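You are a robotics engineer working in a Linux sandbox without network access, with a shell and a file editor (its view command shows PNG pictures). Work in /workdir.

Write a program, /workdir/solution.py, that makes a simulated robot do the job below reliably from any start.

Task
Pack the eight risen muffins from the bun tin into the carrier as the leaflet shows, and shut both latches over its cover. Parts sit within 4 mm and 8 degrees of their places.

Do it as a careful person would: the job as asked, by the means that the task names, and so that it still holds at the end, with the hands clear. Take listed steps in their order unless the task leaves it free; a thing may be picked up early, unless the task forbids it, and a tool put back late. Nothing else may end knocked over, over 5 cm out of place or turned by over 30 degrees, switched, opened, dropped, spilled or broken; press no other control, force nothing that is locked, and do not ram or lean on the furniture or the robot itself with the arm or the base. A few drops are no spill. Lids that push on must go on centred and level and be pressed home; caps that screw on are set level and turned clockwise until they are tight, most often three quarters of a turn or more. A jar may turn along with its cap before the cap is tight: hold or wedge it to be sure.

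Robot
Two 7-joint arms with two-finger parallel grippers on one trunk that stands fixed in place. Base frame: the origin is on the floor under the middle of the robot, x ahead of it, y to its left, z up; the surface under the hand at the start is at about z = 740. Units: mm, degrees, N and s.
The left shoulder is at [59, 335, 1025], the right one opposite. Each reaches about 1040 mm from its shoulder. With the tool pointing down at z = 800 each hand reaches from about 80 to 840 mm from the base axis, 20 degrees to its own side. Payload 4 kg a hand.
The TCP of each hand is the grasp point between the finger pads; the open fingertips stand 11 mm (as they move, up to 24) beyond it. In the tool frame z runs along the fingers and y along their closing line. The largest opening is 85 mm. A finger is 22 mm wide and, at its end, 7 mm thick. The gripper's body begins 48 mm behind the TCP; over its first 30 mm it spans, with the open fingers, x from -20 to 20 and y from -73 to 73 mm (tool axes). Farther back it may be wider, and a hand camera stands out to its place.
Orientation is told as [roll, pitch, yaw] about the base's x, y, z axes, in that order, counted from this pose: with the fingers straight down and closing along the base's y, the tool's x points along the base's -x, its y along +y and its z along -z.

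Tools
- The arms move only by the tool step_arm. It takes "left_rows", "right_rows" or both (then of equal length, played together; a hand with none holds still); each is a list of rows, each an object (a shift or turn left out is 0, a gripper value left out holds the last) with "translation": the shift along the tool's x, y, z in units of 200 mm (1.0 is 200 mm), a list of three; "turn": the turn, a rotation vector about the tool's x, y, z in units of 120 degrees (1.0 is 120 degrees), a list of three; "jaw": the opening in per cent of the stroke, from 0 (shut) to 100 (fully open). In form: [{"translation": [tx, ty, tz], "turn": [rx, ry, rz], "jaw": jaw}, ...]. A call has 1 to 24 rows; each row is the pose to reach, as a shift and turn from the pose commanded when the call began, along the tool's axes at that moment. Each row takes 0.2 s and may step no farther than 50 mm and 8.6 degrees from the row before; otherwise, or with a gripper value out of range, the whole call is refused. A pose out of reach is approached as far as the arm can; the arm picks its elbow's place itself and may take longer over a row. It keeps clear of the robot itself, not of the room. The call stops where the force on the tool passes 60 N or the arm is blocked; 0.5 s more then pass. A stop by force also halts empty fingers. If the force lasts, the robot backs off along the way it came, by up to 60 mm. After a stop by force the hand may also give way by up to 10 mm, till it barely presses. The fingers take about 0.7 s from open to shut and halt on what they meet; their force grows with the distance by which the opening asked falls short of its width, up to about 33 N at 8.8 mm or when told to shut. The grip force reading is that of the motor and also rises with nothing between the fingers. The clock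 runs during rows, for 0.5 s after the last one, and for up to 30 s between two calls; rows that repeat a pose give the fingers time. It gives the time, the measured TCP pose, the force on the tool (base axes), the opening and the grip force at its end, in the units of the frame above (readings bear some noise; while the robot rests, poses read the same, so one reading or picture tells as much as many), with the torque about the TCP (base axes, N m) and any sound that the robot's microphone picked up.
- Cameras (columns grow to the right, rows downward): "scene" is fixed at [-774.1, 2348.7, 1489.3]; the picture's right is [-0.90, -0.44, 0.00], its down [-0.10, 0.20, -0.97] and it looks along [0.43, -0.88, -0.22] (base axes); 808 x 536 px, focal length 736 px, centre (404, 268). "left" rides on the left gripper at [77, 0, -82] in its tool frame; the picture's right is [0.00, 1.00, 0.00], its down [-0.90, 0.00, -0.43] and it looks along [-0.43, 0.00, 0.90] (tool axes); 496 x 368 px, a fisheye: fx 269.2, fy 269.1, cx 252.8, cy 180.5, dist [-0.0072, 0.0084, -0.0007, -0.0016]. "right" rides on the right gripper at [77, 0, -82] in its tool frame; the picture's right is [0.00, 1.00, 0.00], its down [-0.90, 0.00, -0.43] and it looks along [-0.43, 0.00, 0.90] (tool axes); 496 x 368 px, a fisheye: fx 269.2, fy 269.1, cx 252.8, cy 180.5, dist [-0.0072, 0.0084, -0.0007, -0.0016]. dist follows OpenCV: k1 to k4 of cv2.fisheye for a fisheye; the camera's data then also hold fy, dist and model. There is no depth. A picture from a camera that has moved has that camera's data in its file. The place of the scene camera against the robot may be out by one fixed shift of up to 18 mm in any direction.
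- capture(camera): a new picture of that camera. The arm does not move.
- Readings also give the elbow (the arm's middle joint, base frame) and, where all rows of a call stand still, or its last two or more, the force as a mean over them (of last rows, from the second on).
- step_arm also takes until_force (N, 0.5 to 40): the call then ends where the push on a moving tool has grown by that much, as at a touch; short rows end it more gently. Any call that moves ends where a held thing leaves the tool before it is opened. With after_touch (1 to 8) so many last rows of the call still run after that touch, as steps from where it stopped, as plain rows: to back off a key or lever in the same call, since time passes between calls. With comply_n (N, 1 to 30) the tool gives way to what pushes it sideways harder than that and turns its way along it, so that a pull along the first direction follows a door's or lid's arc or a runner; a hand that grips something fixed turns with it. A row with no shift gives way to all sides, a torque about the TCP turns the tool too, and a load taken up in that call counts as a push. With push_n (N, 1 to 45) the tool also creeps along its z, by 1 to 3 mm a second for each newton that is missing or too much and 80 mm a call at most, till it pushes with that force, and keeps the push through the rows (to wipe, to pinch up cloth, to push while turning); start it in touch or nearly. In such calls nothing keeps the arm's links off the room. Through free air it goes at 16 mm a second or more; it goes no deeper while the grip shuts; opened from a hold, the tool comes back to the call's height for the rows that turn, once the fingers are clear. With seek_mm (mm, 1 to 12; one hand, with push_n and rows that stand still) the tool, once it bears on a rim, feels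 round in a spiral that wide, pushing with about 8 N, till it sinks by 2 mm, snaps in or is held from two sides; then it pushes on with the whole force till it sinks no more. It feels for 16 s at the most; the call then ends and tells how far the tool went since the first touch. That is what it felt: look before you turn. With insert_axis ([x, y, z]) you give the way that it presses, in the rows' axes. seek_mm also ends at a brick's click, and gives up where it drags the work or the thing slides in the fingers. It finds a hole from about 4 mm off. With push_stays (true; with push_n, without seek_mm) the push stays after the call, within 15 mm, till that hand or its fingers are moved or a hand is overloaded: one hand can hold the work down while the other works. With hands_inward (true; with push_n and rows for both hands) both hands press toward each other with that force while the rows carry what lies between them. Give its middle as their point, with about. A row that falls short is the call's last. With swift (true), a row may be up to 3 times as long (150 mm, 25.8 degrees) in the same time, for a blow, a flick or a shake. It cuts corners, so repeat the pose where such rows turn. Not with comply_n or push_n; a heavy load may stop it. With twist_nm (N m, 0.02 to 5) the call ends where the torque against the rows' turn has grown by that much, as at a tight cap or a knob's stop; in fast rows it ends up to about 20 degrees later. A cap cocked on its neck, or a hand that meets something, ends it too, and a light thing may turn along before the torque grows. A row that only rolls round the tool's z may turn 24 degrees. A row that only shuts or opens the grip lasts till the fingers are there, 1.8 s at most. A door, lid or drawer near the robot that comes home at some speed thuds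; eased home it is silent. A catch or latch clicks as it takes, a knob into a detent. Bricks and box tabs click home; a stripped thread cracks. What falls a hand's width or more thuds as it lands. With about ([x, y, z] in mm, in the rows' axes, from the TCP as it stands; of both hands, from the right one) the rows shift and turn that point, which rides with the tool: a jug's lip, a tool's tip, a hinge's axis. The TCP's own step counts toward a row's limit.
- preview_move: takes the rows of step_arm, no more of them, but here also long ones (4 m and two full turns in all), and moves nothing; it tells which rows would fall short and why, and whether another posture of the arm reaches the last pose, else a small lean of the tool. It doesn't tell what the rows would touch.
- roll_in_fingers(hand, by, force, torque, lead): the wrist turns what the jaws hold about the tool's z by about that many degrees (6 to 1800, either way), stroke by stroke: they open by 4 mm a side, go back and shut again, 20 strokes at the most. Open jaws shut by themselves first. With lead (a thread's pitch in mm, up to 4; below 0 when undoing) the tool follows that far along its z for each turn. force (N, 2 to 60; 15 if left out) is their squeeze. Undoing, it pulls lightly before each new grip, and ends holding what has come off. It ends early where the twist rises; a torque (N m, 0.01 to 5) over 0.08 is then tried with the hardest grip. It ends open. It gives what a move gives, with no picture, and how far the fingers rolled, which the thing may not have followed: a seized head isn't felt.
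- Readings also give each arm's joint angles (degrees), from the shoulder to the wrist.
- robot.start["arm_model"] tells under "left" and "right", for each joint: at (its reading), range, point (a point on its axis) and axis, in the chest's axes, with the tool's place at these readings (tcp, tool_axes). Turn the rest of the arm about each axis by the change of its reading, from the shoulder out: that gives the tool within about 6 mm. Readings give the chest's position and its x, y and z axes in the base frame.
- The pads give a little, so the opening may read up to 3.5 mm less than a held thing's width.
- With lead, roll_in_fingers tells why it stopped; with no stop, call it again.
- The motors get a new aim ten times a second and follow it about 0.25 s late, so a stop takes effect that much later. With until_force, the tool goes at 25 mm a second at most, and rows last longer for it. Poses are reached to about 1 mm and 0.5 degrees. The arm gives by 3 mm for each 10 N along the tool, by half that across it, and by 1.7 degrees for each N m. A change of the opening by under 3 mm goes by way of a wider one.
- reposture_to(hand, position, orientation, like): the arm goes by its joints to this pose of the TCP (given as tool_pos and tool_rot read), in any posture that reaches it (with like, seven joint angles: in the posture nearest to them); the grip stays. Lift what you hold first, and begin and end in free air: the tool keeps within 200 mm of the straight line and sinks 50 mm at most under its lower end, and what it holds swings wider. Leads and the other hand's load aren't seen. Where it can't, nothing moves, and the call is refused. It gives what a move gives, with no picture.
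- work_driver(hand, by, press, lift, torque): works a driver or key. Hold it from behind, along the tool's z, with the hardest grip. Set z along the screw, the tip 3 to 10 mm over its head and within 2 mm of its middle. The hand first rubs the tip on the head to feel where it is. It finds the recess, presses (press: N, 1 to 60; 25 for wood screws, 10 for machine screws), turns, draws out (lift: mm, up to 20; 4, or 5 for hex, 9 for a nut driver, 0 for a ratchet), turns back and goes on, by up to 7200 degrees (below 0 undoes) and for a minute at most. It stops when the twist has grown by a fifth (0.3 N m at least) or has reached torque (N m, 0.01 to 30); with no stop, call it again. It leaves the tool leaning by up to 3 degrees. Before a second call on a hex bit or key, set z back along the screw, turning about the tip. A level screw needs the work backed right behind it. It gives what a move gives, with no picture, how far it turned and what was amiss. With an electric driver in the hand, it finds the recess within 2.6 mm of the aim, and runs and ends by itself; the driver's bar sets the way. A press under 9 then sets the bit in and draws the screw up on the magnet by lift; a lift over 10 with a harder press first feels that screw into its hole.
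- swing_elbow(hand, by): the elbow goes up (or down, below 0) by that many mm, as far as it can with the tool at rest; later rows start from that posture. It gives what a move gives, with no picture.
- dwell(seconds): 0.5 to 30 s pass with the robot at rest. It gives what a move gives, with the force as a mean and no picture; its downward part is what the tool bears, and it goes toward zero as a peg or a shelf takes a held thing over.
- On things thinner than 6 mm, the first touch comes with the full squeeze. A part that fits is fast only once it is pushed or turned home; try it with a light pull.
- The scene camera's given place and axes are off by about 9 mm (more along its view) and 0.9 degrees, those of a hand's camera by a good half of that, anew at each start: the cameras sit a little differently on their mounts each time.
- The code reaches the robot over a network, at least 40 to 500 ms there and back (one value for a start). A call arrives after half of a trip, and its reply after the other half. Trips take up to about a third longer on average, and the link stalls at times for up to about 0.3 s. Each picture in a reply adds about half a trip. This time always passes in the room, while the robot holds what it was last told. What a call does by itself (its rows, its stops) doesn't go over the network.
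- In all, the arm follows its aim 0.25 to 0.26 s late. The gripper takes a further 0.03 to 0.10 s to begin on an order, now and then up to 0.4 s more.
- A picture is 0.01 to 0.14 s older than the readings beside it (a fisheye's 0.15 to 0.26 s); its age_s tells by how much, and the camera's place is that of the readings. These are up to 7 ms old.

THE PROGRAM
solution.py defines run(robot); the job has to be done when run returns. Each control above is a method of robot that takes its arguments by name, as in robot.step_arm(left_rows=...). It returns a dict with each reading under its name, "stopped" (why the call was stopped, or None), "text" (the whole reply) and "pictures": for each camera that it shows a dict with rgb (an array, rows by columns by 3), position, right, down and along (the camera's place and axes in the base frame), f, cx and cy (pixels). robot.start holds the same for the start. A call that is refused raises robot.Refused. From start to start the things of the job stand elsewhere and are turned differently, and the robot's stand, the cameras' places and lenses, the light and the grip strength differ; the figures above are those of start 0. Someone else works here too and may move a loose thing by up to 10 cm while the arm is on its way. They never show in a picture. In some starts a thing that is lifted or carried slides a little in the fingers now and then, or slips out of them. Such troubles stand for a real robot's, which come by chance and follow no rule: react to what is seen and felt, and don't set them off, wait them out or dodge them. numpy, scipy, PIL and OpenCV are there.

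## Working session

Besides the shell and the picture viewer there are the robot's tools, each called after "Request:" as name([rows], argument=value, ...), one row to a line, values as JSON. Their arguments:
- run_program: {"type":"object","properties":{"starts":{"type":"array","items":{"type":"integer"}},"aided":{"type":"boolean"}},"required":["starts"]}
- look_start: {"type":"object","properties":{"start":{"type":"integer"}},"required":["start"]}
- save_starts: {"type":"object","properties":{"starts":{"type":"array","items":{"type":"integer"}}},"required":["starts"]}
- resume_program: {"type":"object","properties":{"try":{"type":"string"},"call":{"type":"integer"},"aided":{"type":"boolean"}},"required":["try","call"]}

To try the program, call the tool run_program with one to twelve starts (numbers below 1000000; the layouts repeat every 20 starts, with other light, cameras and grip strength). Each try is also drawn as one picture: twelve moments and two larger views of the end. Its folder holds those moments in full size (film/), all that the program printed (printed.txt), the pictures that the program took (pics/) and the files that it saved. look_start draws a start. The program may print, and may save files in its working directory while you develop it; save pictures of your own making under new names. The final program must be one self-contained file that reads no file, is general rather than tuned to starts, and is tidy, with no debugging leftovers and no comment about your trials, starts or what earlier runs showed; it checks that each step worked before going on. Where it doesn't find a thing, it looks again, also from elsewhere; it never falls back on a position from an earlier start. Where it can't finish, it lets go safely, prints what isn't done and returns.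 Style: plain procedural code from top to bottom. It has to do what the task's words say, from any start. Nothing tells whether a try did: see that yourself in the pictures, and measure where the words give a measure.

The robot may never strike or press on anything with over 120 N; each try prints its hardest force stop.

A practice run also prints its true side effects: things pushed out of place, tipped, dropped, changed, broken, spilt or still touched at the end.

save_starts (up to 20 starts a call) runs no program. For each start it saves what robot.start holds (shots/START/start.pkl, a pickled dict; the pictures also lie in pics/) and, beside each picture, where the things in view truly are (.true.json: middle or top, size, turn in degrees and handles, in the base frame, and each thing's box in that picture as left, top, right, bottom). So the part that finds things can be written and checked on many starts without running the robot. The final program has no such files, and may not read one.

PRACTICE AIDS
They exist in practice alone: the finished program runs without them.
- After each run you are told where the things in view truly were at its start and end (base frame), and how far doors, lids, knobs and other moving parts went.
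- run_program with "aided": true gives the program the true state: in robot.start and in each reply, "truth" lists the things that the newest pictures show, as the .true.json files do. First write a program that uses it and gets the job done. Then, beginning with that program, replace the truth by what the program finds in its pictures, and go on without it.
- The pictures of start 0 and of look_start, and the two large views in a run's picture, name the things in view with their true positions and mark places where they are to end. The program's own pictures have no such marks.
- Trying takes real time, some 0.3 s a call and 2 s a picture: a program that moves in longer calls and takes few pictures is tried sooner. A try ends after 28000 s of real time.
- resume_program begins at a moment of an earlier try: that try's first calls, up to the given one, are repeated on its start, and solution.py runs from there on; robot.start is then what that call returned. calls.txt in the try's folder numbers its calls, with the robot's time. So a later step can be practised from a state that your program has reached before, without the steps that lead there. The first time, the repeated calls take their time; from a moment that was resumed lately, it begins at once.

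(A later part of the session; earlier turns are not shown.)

Request:
run_program(starts=[320,321,322,323,324,325,326,327,328,329])

```text
start 320: the program ran to its end; ended at 668 s after 360 calls; force stops 0; side effects: none; picture: runs/050_start320/film.png
truly, at the start (base frame, mm): carrier base middle [439.0, -152.0, 751.0], turned 81.0 degrees; flat deck middle [280.0, -431.0, 756.0], turned -91.0 degrees; legged deck middle [479.0, -393.0, 779.0], turned -86.0 degrees; small red muffin middle [297.0, 115.0, 759.0], turned -35.0 degrees; small yellow muffin middle [248.0, 286.0, 756.0], turned 131.0 degrees; small red muffin middle [271.0, -271.0, 756.0], turned 150.0 degrees; small yellow muffin middle [443.0, 115.0, 759.0], turned 106.0 degrees; small green muffin middle [604.0, 178.0, 756.0], turned -168.0 degrees; small pink muffin middle [277.0, -62.0, 756.0], turned -160.0 degrees; small green muffin middle [527.0, 58.0, 756.0], turned -77.0 degrees; small pink muffin middle [455.0, 276.0, 756.0], turned 121.0 degrees; carrier cover middle [421.0, -672.0, 801.0], turned 131.0 degrees; carrier left latch middle [420.0, -265.0, 755.0], turned to 65.0 degrees (shut 0.0, open 65.0); carrier leaflet middle [705.0, -110.0, 873.0], turned -95.0 degrees; sunken muffin middle [370.0, 115.0, 755.0], turned 12.0 degrees; bun tin middle [370.0, 115.0, 748.0], turned -90.0 degrees
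truly, at the end (base frame, mm): carrier base middle [439.0, -153.0, 751.0], turned 80.0 degrees; flat deck middle [439.0, -153.0, 760.0], turned -10.0 degrees; legged deck middle [440.0, -153.0, 786.0], turned -10.0 degrees; small red muffin middle [472.0, -199.0, 763.0], turned -44.0 degrees; small yellow muffin middle [485.0, -121.0, 763.0], turned 71.0 degrees; small red muffin middle [406.0, -107.0, 763.0], turned 177.0 degrees; small yellow muffin middle [393.0, -186.0, 763.0], turned 96.0 degrees; small green muffin middle [473.0, -198.0, 812.0], turned 166.0 degrees; small pink muffin middle [395.0, -186.0, 812.0], turned 177.0 degrees; small green muffin middle [408.0, -107.0, 812.0], turned -85.0 degrees; small pink muffin middle [486.0, -120.0, 812.0], turned 82.0 degrees; carrier cover middle [439.0, -154.0, 817.0], turned -99.0 degrees; carrier left latch middle [422.0, -251.0, 763.0], turned to 0.1 degrees (shut 0.0, open 65.0); carrier right latch middle [455.0, -55.0, 763.0], turned to 0.0 degrees (shut 0.0, open 65.0); carrier leaflet middle [705.0, -110.0, 873.0], turned -95.0 degrees; folded blue t-shirt middle [542.0, 521.0, 771.0], turned -89.0 degrees
truly, parts that move: carrier left latch turns from 0 (shut) to 65 (open) degrees: 65 at the start, 0.1 to 65 on the way, 0.1 at the end; carrier right latch turns from 0 (shut) to 65 (open) degrees: 65 at the start, 0 to 65 on the way, 0 at the end
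Not seated yet: red
green: not gripped
Not seated yet: green, green
Done: the muffins are packed and both latches are shut.

start 321: the program ran to its end; ended at 542 s after 322 calls; force stops 0; side effects: none; picture: runs/050_start321/film.png
truly, at the start (base frame, mm): carrier base middle [496.0, -193.0, 751.0], turned -174.0 degrees; flat deck middle [344.0, -443.0, 756.0], turned -89.0 degrees; legged deck middle [559.0, -439.0, 779.0], turned -84.0 degrees; small red muffin middle [317.0, -235.0, 756.0], turned -114.0 degrees; small yellow muffin middle [420.0, 138.0, 759.0], turned 40.0 degrees; small red muffin middle [493.0, -8.0, 759.0], turned 31.0 degrees; small yellow muffin middle [328.0, 254.0, 756.0], turned 82.0 degrees; small green muffin middle [347.0, 138.0, 759.0], turned -7.0 degrees; small pink muffin middle [444.0, 237.0, 756.0], turned -89.0 degrees; small green muffin middle [420.0, -8.0, 759.0], turned 125.0 degrees; small pink muffin middle [570.0, 131.0, 756.0], turned -109.0 degrees; carrier cover middle [415.0, -723.0, 801.0], turned 15.0 degrees; sunken muffin middle [420.0, 65.0, 755.0], turned 12.0 degrees; bun tin middle [420.0, 65.0, 748.0], turned -90.0 degrees; carrier left latch middle [610.0, -181.0, 755.0], turned to 65.0 degrees (shut 0.0, open 65.0); carrier right latch middle [382.0, -205.0, 755.0], turned to 65.0 degrees (shut 0.0, open 65.0)
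truly, at the end (base frame, mm): carrier base middle [498.0, -193.0, 751.0], turned -174.0 degrees; flat deck middle [498.0, -194.0, 760.0], turned -84.0 degrees; legged deck middle [499.0, -194.0, 786.0], turned -84.0 degrees; small red muffin middle [463.0, -238.0, 763.0], turned -122.0 degrees; small yellow muffin middle [454.0, -158.0, 763.0], turned 46.0 degrees; small red muffin middle [533.0, -150.0, 763.0], turned 38.0 degrees; small yellow muffin middle [542.0, -229.0, 763.0], turned 27.0 degrees; small green muffin middle [463.0, -237.0, 812.0], turned -47.0 degrees; small pink muffin middle [543.0, -229.0, 812.0], turned -128.0 degrees; small green muffin middle [534.0, -151.0, 812.0], turned 101.0 degrees; small pink muffin middle [455.0, -159.0, 812.0], turned -73.0 degrees; carrier cover middle [498.0, -193.0, 817.0], turned 6.0 degrees; carrier right latch middle [399.0, -203.0, 763.0], turned to 0.0 degrees (shut 0.0, open 65.0); carrier left latch middle [597.0, -183.0, 763.0], turned to 0.1 degrees (shut 0.0, open 65.0); carrier leaflet middle [747.0, -97.0, 873.0], turned -87.0 degrees; sunken muffin middle [420.0, 65.0, 755.0], turned 12.0 degrees
truly, parts that move: carrier left latch turns from 0 (shut) to 65 (open) degrees: 65 at the start, 0.1 to 65 on the way, 0.1 at the end; carrier right latch turns from 0 (shut) to 65 (open) degrees: 65 at the start, 0 to 65 on the way, 0 at the end
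Done: the muffins are packed and both latches are shut.

start 322: the program ran to its end; ended at 569 s after 336 calls; force stops 0; side effects: none; picture: runs/050_start322/film.png
truly, at the start (base frame, mm): carrier base middle [468.0, -202.0, 751.0], turned -110.0 degrees; flat deck middle [335.0, -457.0, 756.0], turned -93.0 degrees; legged deck middle [525.0, -433.0, 779.0], turned -91.0 degrees; small red muffin middle [347.0, 65.0, 759.0], turned -35.0 degrees; small yellow muffin middle [590.0, 17.0, 756.0], turned -66.0 degrees; small red muffin middle [562.0, 100.0, 756.0], turned -176.0 degrees; small yellow muffin middle [633.0, 213.0, 756.0], turned 50.0 degrees; small green muffin middle [347.0, 138.0, 759.0], turned -7.0 degrees; small pink muffin middle [347.0, -8.0, 759.0], turned 78.0 degrees; small green muffin middle [420.0, -8.0, 759.0], turned 125.0 degrees; small pink muffin middle [445.0, 247.0, 756.0], turned 117.0 degrees; carrier cover middle [433.0, -679.0, 801.0], turned -1.0 degrees; sunken muffin middle [420.0, 65.0, 755.0], turned 12.0 degrees; bun tin middle [420.0, 65.0, 748.0], turned -90.0 degrees; carrier right latch middle [429.0, -310.0, 755.0], turned to 65.0 degrees (shut 0.0, open 65.0); carrier left latch middle [508.0, -94.0, 755.0], turned to 65.0 degrees (shut 0.0, open 65.0)
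truly, at the end (base frame, mm): carrier base middle [469.0, -200.0, 751.0], turned -110.0 degrees; flat deck middle [468.0, -199.0, 760.0], turned -20.0 degrees; legged deck middle [468.0, -199.0, 786.0], turned -20.0 degrees; small red muffin middle [444.0, -149.0, 763.0], turned -52.0 degrees; small yellow muffin middle [417.0, -223.0, 763.0], turned -80.0 degrees; small red muffin middle [491.0, -251.0, 763.0], turned -150.0 degrees; small yellow muffin middle [519.0, -176.0, 763.0], turned 31.0 degrees; small green muffin middle [491.0, -251.0, 812.0], turned -56.0 degrees; small pink muffin middle [417.0, -224.0, 812.0], turned 58.0 degrees; small green muffin middle [445.0, -148.0, 812.0], turned 105.0 degrees; small pink muffin middle [519.0, -177.0, 812.0], turned 82.0 degrees; carrier cover middle [469.0, -200.0, 817.0], turned 70.0 degrees; carrier right latch middle [435.0, -294.0, 763.0], turned to 0.1 degrees (shut 0.0, open 65.0); carrier left latch middle [503.0, -107.0, 763.0], turned to 0.0 degrees (shut 0.0, open 65.0); carrier leaflet middle [752.0, -203.0, 873.0], turned -93.0 degrees; sunken muffin middle [420.0, 65.0, 755.0], turned 12.0 degrees
truly, parts that move: carrier right latch turns from 0 (shut) to 65 (open) degrees: 65 at the start, 0.1 to 65 on the way, 0.1 at the end; carrier left latch turns from 0 (shut) to 65 (open) degrees: 65 at the start, 0 to 65 on the way, 0 at the end
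red: lost from the fingers
Not seated yet: red, red
Done: the muffins are packed and both latches are shut.

start 323: the program ran to its end; ended at 507 s after 303 calls; force stops 0; side effects: none; picture: runs/050_start323/film.png
truly, at the start (base frame, mm): carrier base middle [461.0, -198.0, 751.0], turned -94.0 degrees; flat deck middle [298.0, -408.0, 756.0], turned -89.0 degrees; legged deck middle [488.0, -405.0, 779.0], turned -91.0 degrees; small red muffin middle [281.0, -125.0, 756.0], turned 15.0 degrees; small yellow muffin middle [370.0, 188.0, 759.0], turned 40.0 degrees; small red muffin middle [537.0, -17.0, 756.0], turned -114.0 degrees; small yellow muffin middle [565.0, 201.0, 756.0], turned -86.0 degrees; small green muffin middle [498.0, 293.0, 756.0], turned 155.0 degrees; small pink muffin middle [297.0, 42.0, 759.0], turned 78.0 degrees; small green muffin middle [388.0, -35.0, 756.0], turned -98.0 degrees; small pink muffin middle [325.0, 306.0, 756.0], turned -111.0 degrees; carrier cover middle [447.0, -621.0, 801.0], turned -162.0 degrees; carrier right latch middle [452.0, -312.0, 755.0], turned to 65.0 degrees (shut 0.0, open 65.0); sunken muffin middle [370.0, 115.0, 755.0], turned 12.0 degrees; bun tin middle [370.0, 115.0, 748.0], turned -90.0 degrees; carrier left latch middle [470.0, -84.0, 755.0], turned to 65.0 degrees (shut 0.0, open 65.0)
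truly, at the end (base frame, mm): carrier base middle [461.0, -197.0, 751.0], turned -95.0 degrees; flat deck middle [461.0, -197.0, 760.0], turned -5.0 degrees; legged deck middle [461.0, -198.0, 786.0], turned -95.0 degrees; small red muffin middle [424.0, -154.0, 763.0], turned -5.0 degrees; small yellow muffin middle [419.0, -234.0, 763.0], turned -9.0 degrees; small red muffin middle [497.0, -240.0, 763.0], turned -133.0 degrees; small yellow muffin middle [504.0, -160.0, 763.0], turned -90.0 degrees; small green muffin middle [498.0, -241.0, 812.0], turned 106.0 degrees; small pink muffin middle [418.0, -235.0, 812.0], turned 29.0 degrees; small green muffin middle [426.0, -156.0, 812.0], turned -132.0 degrees; small pink muffin middle [505.0, -162.0, 812.0], turned -160.0 degrees; carrier cover middle [461.0, -198.0, 817.0], turned -95.0 degrees; carrier right latch middle [453.0, -296.0, 763.0], turned to 0.1 degrees (shut 0.0, open 65.0); carrier left latch middle [469.0, -98.0, 763.0], turned to 0.0 degrees (shut 0.0, open 65.0); carrier leaflet middle [703.0, -122.0, 873.0], turned -93.0 degrees; folded blue t-shirt middle [542.0, 521.0, 771.0], turned -89.0 degrees
truly, parts that move: carrier right latch turns from 0 (shut) to 65 (open) degrees: 65 at the start, 0.1 to 65 on the way, 0.1 at the end; carrier left latch turns from 0 (shut) to 65 (open) degrees: 65 at the start, 0 to 65 on the way, 0 at the end
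Done: the muffins are packed and both latches are shut.

start 324: the program ran to its end; ended at 622 s after 351 calls; force stops 0; side effects: none; picture: runs/050_start324/film.png
truly, at the start (base frame, mm): carrier base middle [440.0, -133.0, 751.0], turned -97.0 degrees; flat deck middle [294.0, -423.0, 756.0], turned -82.0 degrees; legged deck middle [484.0, -374.0, 779.0], turned -86.0 degrees; small red muffin middle [297.0, 115.0, 759.0], turned -35.0 degrees; small yellow muffin middle [370.0, 188.0, 759.0], turned 40.0 degrees; small red muffin middle [527.0, 31.0, 756.0], turned 107.0 degrees; small yellow muffin middle [443.0, 115.0, 759.0], turned 106.0 degrees; small green muffin middle [387.0, 311.0, 756.0], turned 136.0 degrees; small pink muffin middle [276.0, 257.0, 756.0], turned -136.0 degrees; small green muffin middle [276.0, -240.0, 756.0], turned -166.0 degrees; small pink muffin middle [497.0, 251.0, 757.0], turned -133.0 degrees; carrier cover middle [354.0, -647.0, 801.0], turned 19.0 degrees; sunken muffin middle [370.0, 115.0, 755.0], turned 12.0 degrees; bun tin middle [370.0, 115.0, 748.0], turned -90.0 degrees; carrier right latch middle [426.0, -247.0, 755.0], turned to 65.0 degrees (shut 0.0, open 65.0); carrier left latch middle [454.0, -20.0, 755.0], turned to 65.0 degrees (shut 0.0, open 65.0)
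truly, at the end (base frame, mm): carrier base middle [440.0, -132.0, 751.0], turned -97.0 degrees; flat deck middle [439.0, -132.0, 760.0], turned -7.0 degrees; legged deck middle [439.0, -132.0, 786.0], turned -7.0 degrees; small red muffin middle [474.0, -177.0, 763.0], turned -42.0 degrees; small yellow muffin middle [484.0, -98.0, 763.0], turned 4.0 degrees; small red muffin middle [405.0, -87.0, 763.0], turned 123.0 degrees; small yellow muffin middle [395.0, -167.0, 763.0], turned 98.0 degrees; small green muffin middle [474.0, -177.0, 812.0], turned 97.0 degrees; small pink muffin middle [484.0, -98.0, 812.0], turned 172.0 degrees; small green muffin middle [405.0, -87.0, 812.0], turned 172.0 degrees; small pink muffin middle [397.0, -166.0, 812.0], turned -154.0 degrees; carrier cover middle [439.0, -132.0, 817.0], turned 83.0 degrees; carrier right latch middle [427.0, -231.0, 763.0], turned to 0.1 degrees (shut 0.0, open 65.0); carrier left latch middle [453.0, -34.0, 763.0], turned to 0.0 degrees (shut 0.0, open 65.0); carrier leaflet middle [706.0, -164.0, 873.0], turned -88.0 degrees; folded blue t-shirt middle [542.0, 521.0, 771.0], turned -89.0 degrees
truly, parts that move: carrier right latch turns from 0 (shut) to 65 (open) degrees: 65 at the start, 0.1 to 65 on the way, 0.1 at the end; carrier left latch turns from 0 (shut) to 65 (open) degrees: 65 at the start, 0 to 65 on the way, 0 at the end
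Not seated yet: red
Done: the muffins are packed and both latches are shut.

start 325: the program ran to its end; ended at 616 s after 300 calls; force stops 0; side effects: none; picture: runs/050_start325/film.png
truly, at the start (base frame, mm): carrier base middle [507.0, -204.0, 751.0], turned -59.0 degrees; flat deck middle [389.0, -518.0, 756.0], turned -102.0 degrees; legged deck middle [600.0, -526.0, 779.0], turned -99.0 degrees; small red muffin middle [443.0, 233.0, 756.0], turned -156.0 degrees; small yellow muffin middle [332.0, 251.0, 756.0], turned -123.0 degrees; small red muffin middle [493.0, -8.0, 759.0], turned 31.0 degrees; small yellow muffin middle [493.0, 65.0, 759.0], turned 106.0 degrees; small green muffin middle [347.0, 138.0, 759.0], turned -7.0 degrees; small pink muffin middle [347.0, -8.0, 759.0], turned 78.0 degrees; small green muffin middle [581.0, 74.0, 756.0], turned 49.0 degrees; small pink muffin middle [671.0, 201.0, 756.0], turned -77.0 degrees; carrier cover middle [383.0, -743.0, 801.0], turned 88.0 degrees; sunken muffin middle [420.0, 65.0, 755.0], turned 12.0 degrees; bun tin middle [420.0, 65.0, 748.0], turned -90.0 degrees; carrier left latch middle [448.0, -105.0, 755.0], turned to 65.0 degrees (shut 0.0, open 65.0); folded blue t-shirt middle [592.0, 471.0, 771.0], turned -89.0 degrees
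truly, at the end (base frame, mm): carrier base middle [507.0, -203.0, 751.0], turned -59.0 degrees; flat deck middle [507.0, -205.0, 760.0], turned -59.0 degrees; legged deck middle [507.0, -204.0, 786.0], turned -59.0 degrees; small red muffin middle [562.0, -219.0, 763.0], turned 159.0 degrees; small yellow muffin middle [521.0, -150.0, 763.0], turned -167.0 degrees; small red muffin middle [452.0, -191.0, 763.0], turned 18.0 degrees; small yellow muffin middle [494.0, -260.0, 763.0], turned 46.0 degrees; small green muffin middle [561.0, -218.0, 812.0], turned -50.0 degrees; small pink muffin middle [492.0, -259.0, 812.0], turned 47.0 degrees; small green muffin middle [453.0, -190.0, 812.0], turned 19.0 degrees; small pink muffin middle [520.0, -149.0, 812.0], turned -61.0 degrees; carrier cover middle [506.0, -204.0, 817.0], turned 121.0 degrees; carrier right latch middle [558.0, -289.0, 763.0], turned to 0.1 degrees (shut 0.0, open 65.0); carrier leaflet middle [769.0, -172.0, 873.0], turned -89.0 degrees; carrier left latch middle [456.0, -118.0, 763.0], turned to 0.0 degrees (shut 0.0, open 65.0)
truly, parts that move: carrier left latch turns from 0 (shut) to 65 (open) degrees: 65 at the start, 0 to 65 on the way, 0 at the end; carrier right latch turns from 0 (shut) to 65 (open) degrees: 65 at the start, 0.1 to 65 on the way, 0.1 at the end
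Done: the muffins are packed and both latches are shut.

start 326: the program ran to its end; ended at 618 s after 304 calls; force stops 0; side effects: none; picture: runs/050_start326/film.png
truly, at the start (base frame, mm): carrier base middle [451.0, -197.0, 751.0], turned -2.0 degrees; flat deck middle [289.0, -470.0, 756.0], turned -101.0 degrees; legged deck middle [491.0, -443.0, 779.0], turned -90.0 degrees; small red muffin middle [539.0, 105.0, 756.0], turned 141.0 degrees; small yellow muffin middle [542.0, 9.0, 756.0], turned 159.0 degrees; small red muffin middle [443.0, -8.0, 759.0], turned 31.0 degrees; small yellow muffin middle [443.0, 65.0, 759.0], turned 106.0 degrees; small green muffin middle [358.0, 230.0, 756.0], turned -81.0 degrees; small pink muffin middle [297.0, -8.0, 759.0], turned 78.0 degrees; small green muffin middle [370.0, -8.0, 759.0], turned 125.0 degrees; small pink muffin middle [264.0, -98.0, 756.0], turned -127.0 degrees; carrier cover middle [365.0, -704.0, 801.0], turned -112.0 degrees; carrier right latch middle [566.0, -201.0, 755.0], turned to 65.0 degrees (shut 0.0, open 65.0); carrier left latch middle [337.0, -193.0, 755.0], turned to 65.0 degrees (shut 0.0, open 65.0); sunken muffin middle [370.0, 65.0, 755.0], turned 12.0 degrees; bun tin middle [370.0, 65.0, 748.0], turned -90.0 degrees
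truly, at the end (base frame, mm): carrier base middle [453.0, -197.0, 751.0], turned -2.0 degrees; flat deck middle [452.0, -197.0, 760.0], turned -2.0 degrees; legged deck middle [453.0, -197.0, 786.0], turned -92.0 degrees; small red muffin middle [411.0, -235.0, 763.0], turned 103.0 degrees; small yellow muffin middle [414.0, -156.0, 763.0], turned 142.0 degrees; small red muffin middle [493.0, -159.0, 763.0], turned 30.0 degrees; small yellow muffin middle [490.0, -239.0, 763.0], turned 103.0 degrees; small green muffin middle [411.0, -235.0, 812.0], turned -127.0 degrees; small pink muffin middle [491.0, -238.0, 812.0], turned 76.0 degrees; small green muffin middle [494.0, -159.0, 812.0], turned 93.0 degrees; small pink muffin middle [414.0, -156.0, 812.0], turned -146.0 degrees; carrier cover middle [453.0, -197.0, 817.0], turned -2.0 degrees; carrier left latch middle [353.0, -193.0, 763.0], turned to 0.1 degrees (shut 0.0, open 65.0); carrier right latch middle [552.0, -201.0, 763.0], turned to 0.0 degrees (shut 0.0, open 65.0); carrier leaflet middle [705.0, -153.0, 873.0], turned -91.0 degrees; sunken muffin middle [370.0, 65.0, 755.0], turned 12.0 degrees
truly, parts that move: carrier right latch turns from 0 (shut) to 65 (open) degrees: 65 at the start, 0 to 65 on the way, 0 at the end; carrier left latch turns from 0 (shut) to 65 (open) degrees: 65 at the start, 0.1 to 65 on the way, 0.1 at the end
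Done: the muffins are packed and both latches are shut.

start 327: the program ran to its end; ended at 620 s after 340 calls; force stops 0; side effects: none; picture: runs/050_start327/film.png
truly, at the start (base frame, mm): carrier base middle [349.0, -271.0, 751.0], turned 18.0 degrees; flat deck middle [311.0, -511.0, 756.0], turned -92.0 degrees; legged deck middle [488.0, -504.0, 779.0], turned -93.0 degrees; small red muffin middle [483.0, 184.0, 756.0], turned -83.0 degrees; small yellow muffin middle [535.0, -46.0, 756.0], turned 79.0 degrees; small red muffin middle [443.0, -58.0, 759.0], turned 31.0 degrees; small yellow muffin middle [403.0, 208.0, 756.0], turned -176.0 degrees; small green muffin middle [311.0, 167.0, 756.0], turned 60.0 degrees; small pink muffin middle [297.0, -58.0, 759.0], turned 78.0 degrees; small green muffin middle [370.0, -58.0, 759.0], turned 125.0 degrees; small pink muffin middle [638.0, 17.0, 756.0], turned 7.0 degrees; carrier cover middle [417.0, -746.0, 801.0], turned 114.0 degrees; carrier right latch middle [458.0, -236.0, 755.0], turned to 65.0 degrees (shut 0.0, open 65.0); sunken muffin middle [370.0, 15.0, 755.0], turned 12.0 degrees; bun tin middle [370.0, 15.0, 748.0], turned -90.0 degrees; carrier leaflet middle [712.0, -377.0, 873.0], turned -89.0 degrees
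truly, at the end (base frame, mm): carrier base middle [347.0, -272.0, 751.0], turned 18.0 degrees; flat deck middle [346.0, -272.0, 760.0], turned -72.0 degrees; legged deck middle [346.0, -272.0, 786.0], turned -72.0 degrees; small red muffin middle [321.0, -322.0, 763.0], turned -146.0 degrees; small yellow muffin middle [296.0, -247.0, 763.0], turned 82.0 degrees; small red muffin middle [371.0, -222.0, 763.0], turned 50.0 degrees; small yellow muffin middle [396.0, -298.0, 763.0], turned 141.0 degrees; small green muffin middle [321.0, -322.0, 812.0], turned 4.0 degrees; small pink muffin middle [296.0, -247.0, 812.0], turned 97.0 degrees; small green muffin middle [372.0, -222.0, 812.0], turned 97.0 degrees; small pink muffin middle [396.0, -298.0, 812.0], turned -19.0 degrees; carrier cover middle [346.0, -271.0, 817.0], turned -162.0 degrees; carrier left latch middle [252.0, -303.0, 763.0], turned to 0.1 degrees (shut 0.0, open 65.0); carrier right latch middle [441.0, -241.0, 763.0], turned to 0.0 degrees (shut 0.0, open 65.0); folded blue t-shirt middle [542.0, 421.0, 771.0], turned -89.0 degrees
truly, parts that move: carrier right latch turns from 0 (shut) to 65 (open) degrees: 65 at the start, 0 to 65 on the way, 0 at the end; carrier left latch turns from 0 (shut) to 65 (open) degrees: 65 at the start, 0.1 to 65 on the way, 0.1 at the end
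cover: not gripped
Not seated yet: cover
Done: the muffins are packed and both latches are shut.

start 328: the program ran to its end; ended at 502 s after 300 calls; force stops 0; side effects: none; picture: runs/050_start328/film.png
truly, at the start (base frame, mm): carrier base middle [490.0, -117.0, 751.0], turned -96.0 degrees; flat deck middle [353.0, -359.0, 756.0], turned -9.0 degrees; legged deck middle [560.0, -353.0, 779.0], turned -102.0 degrees; small red muffin middle [347.0, 165.0, 759.0], turned -35.0 degrees; small yellow muffin middle [549.0, 329.0, 756.0], turned -145.0 degrees; small red muffin middle [316.0, -23.0, 756.0], turned -173.0 degrees; small yellow muffin middle [493.0, 165.0, 759.0], turned 106.0 degrees; small green muffin middle [347.0, 238.0, 759.0], turned -7.0 degrees; small pink muffin middle [327.0, 346.0, 756.0], turned 22.0 degrees; small green muffin middle [420.0, 92.0, 759.0], turned 125.0 degrees; small pink muffin middle [674.0, 183.0, 756.0], turned 159.0 degrees; carrier cover middle [503.0, -636.0, 801.0], turned -165.0 degrees; carrier right latch middle [479.0, -231.0, 755.0], turned to 65.0 degrees (shut 0.0, open 65.0); sunken muffin middle [420.0, 165.0, 755.0], turned 12.0 degrees; bun tin middle [420.0, 165.0, 748.0], turned -90.0 degrees; carrier left latch middle [501.0, -3.0, 755.0], turned to 65.0 degrees (shut 0.0, open 65.0)
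truly, at the end (base frame, mm): carrier base middle [490.0, -117.0, 751.0], turned -96.0 degrees; flat deck middle [491.0, -116.0, 760.0], turned -6.0 degrees; legged deck middle [491.0, -117.0, 786.0], turned -96.0 degrees; small red muffin middle [527.0, -160.0, 763.0], turned -40.0 degrees; small yellow muffin middle [535.0, -81.0, 763.0], turned -180.0 degrees; small red muffin middle [456.0, -73.0, 763.0], turned 164.0 degrees; small yellow muffin middle [447.0, -153.0, 763.0], turned 100.0 degrees; small green muffin middle [527.0, -160.0, 812.0], turned -59.0 degrees; small pink muffin middle [535.0, -81.0, 812.0], turned -15.0 degrees; small green muffin middle [455.0, -73.0, 812.0], turned 103.0 degrees; small pink muffin middle [447.0, -152.0, 812.0], turned -177.0 degrees; carrier cover middle [490.0, -117.0, 817.0], turned -96.0 degrees; carrier right latch middle [480.0, -216.0, 763.0], turned to 0.1 degrees (shut 0.0, open 65.0); carrier left latch middle [499.0, -18.0, 763.0], turned to 0.0 degrees (shut 0.0, open 65.0); carrier leaflet middle [765.0, -108.0, 873.0], turned -90.0 degrees
truly, parts that move: carrier right latch turns from 0 (shut) to 65 (open) degrees: 65 at the start, 0.1 to 65 on the way, 0.1 at the end; carrier left latch turns from 0 (shut) to 65 (open) degrees: 65 at the start, 0 to 65 on the way, 0 at the end
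Done: the muffins are packed and both latches are shut.

start 329: the program ran to its end; ended at 622 s after 300 calls; force stops 0; side effects: none; picture: runs/050_start329/film.png
truly, at the start (base frame, mm): carrier base middle [462.0, -164.0, 751.0], turned -98.0 degrees; flat deck middle [290.0, -394.0, 756.0], turned -87.0 degrees; legged deck middle [503.0, -384.0, 779.0], turned -93.0 degrees; small red muffin middle [297.0, 115.0, 759.0], turned -35.0 degrees; small yellow muffin middle [354.0, 314.0, 756.0], turned -89.0 degrees; small red muffin middle [297.0, -83.0, 756.0], turned 73.0 degrees; small yellow muffin middle [530.0, 67.0, 756.0], turned 86.0 degrees; small green muffin middle [297.0, 188.0, 759.0], turned -7.0 degrees; small pink muffin middle [249.0, 283.0, 756.0], turned -23.0 degrees; small green muffin middle [370.0, 42.0, 759.0], turned 125.0 degrees; small pink muffin middle [543.0, 167.0, 756.0], turned -160.0 degrees; carrier cover middle [415.0, -593.0, 801.0], turned -177.0 degrees; carrier right latch middle [447.0, -278.0, 755.0], turned to 65.0 degrees (shut 0.0, open 65.0); sunken muffin middle [370.0, 115.0, 755.0], turned 12.0 degrees; bun tin middle [370.0, 115.0, 748.0], turned -90.0 degrees; carrier leaflet middle [695.0, -63.0, 873.0], turned -89.0 degrees
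truly, at the end (base frame, mm): carrier base middle [462.0, -164.0, 751.0], turned -98.0 degrees; flat deck middle [463.0, -165.0, 760.0], turned -8.0 degrees; legged deck middle [462.0, -165.0, 786.0], turned -98.0 degrees; small red muffin middle [497.0, -210.0, 763.0], turned -43.0 degrees; small yellow muffin middle [508.0, -131.0, 763.0], turned -127.0 degrees; small red muffin middle [429.0, -120.0, 763.0], turned 50.0 degrees; small yellow muffin middle [418.0, -199.0, 763.0], turned 93.0 degrees; small green muffin middle [497.0, -210.0, 812.0], turned -60.0 degrees; small pink muffin middle [507.0, -131.0, 812.0], turned -76.0 degrees; small green muffin middle [428.0, -120.0, 812.0], turned 101.0 degrees; small pink muffin middle [417.0, -199.0, 812.0], turned 179.0 degrees; carrier cover middle [463.0, -165.0, 817.0], turned -98.0 degrees; carrier right latch middle [449.0, -263.0, 763.0], turned to 0.1 degrees (shut 0.0, open 65.0); carrier left latch middle [475.0, -66.0, 763.0], turned to 0.0 degrees (shut 0.0, open 65.0); carrier leaflet middle [695.0, -63.0, 873.0], turned -89.0 degrees; folded blue t-shirt middle [542.0, 521.0, 771.0], turned -89.0 degrees
truly, parts that move: carrier right latch turns from 0 (shut) to 65 (open) degrees: 65 at the start, 0.1 to 65 on the way, 0.1 at the end; carrier left latch turns from 0 (shut) to 65 (open) degrees: 65 at the start, 0 to 65 on the way, 0 at the end
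Done: the muffins are packed and both latches are shut.
```

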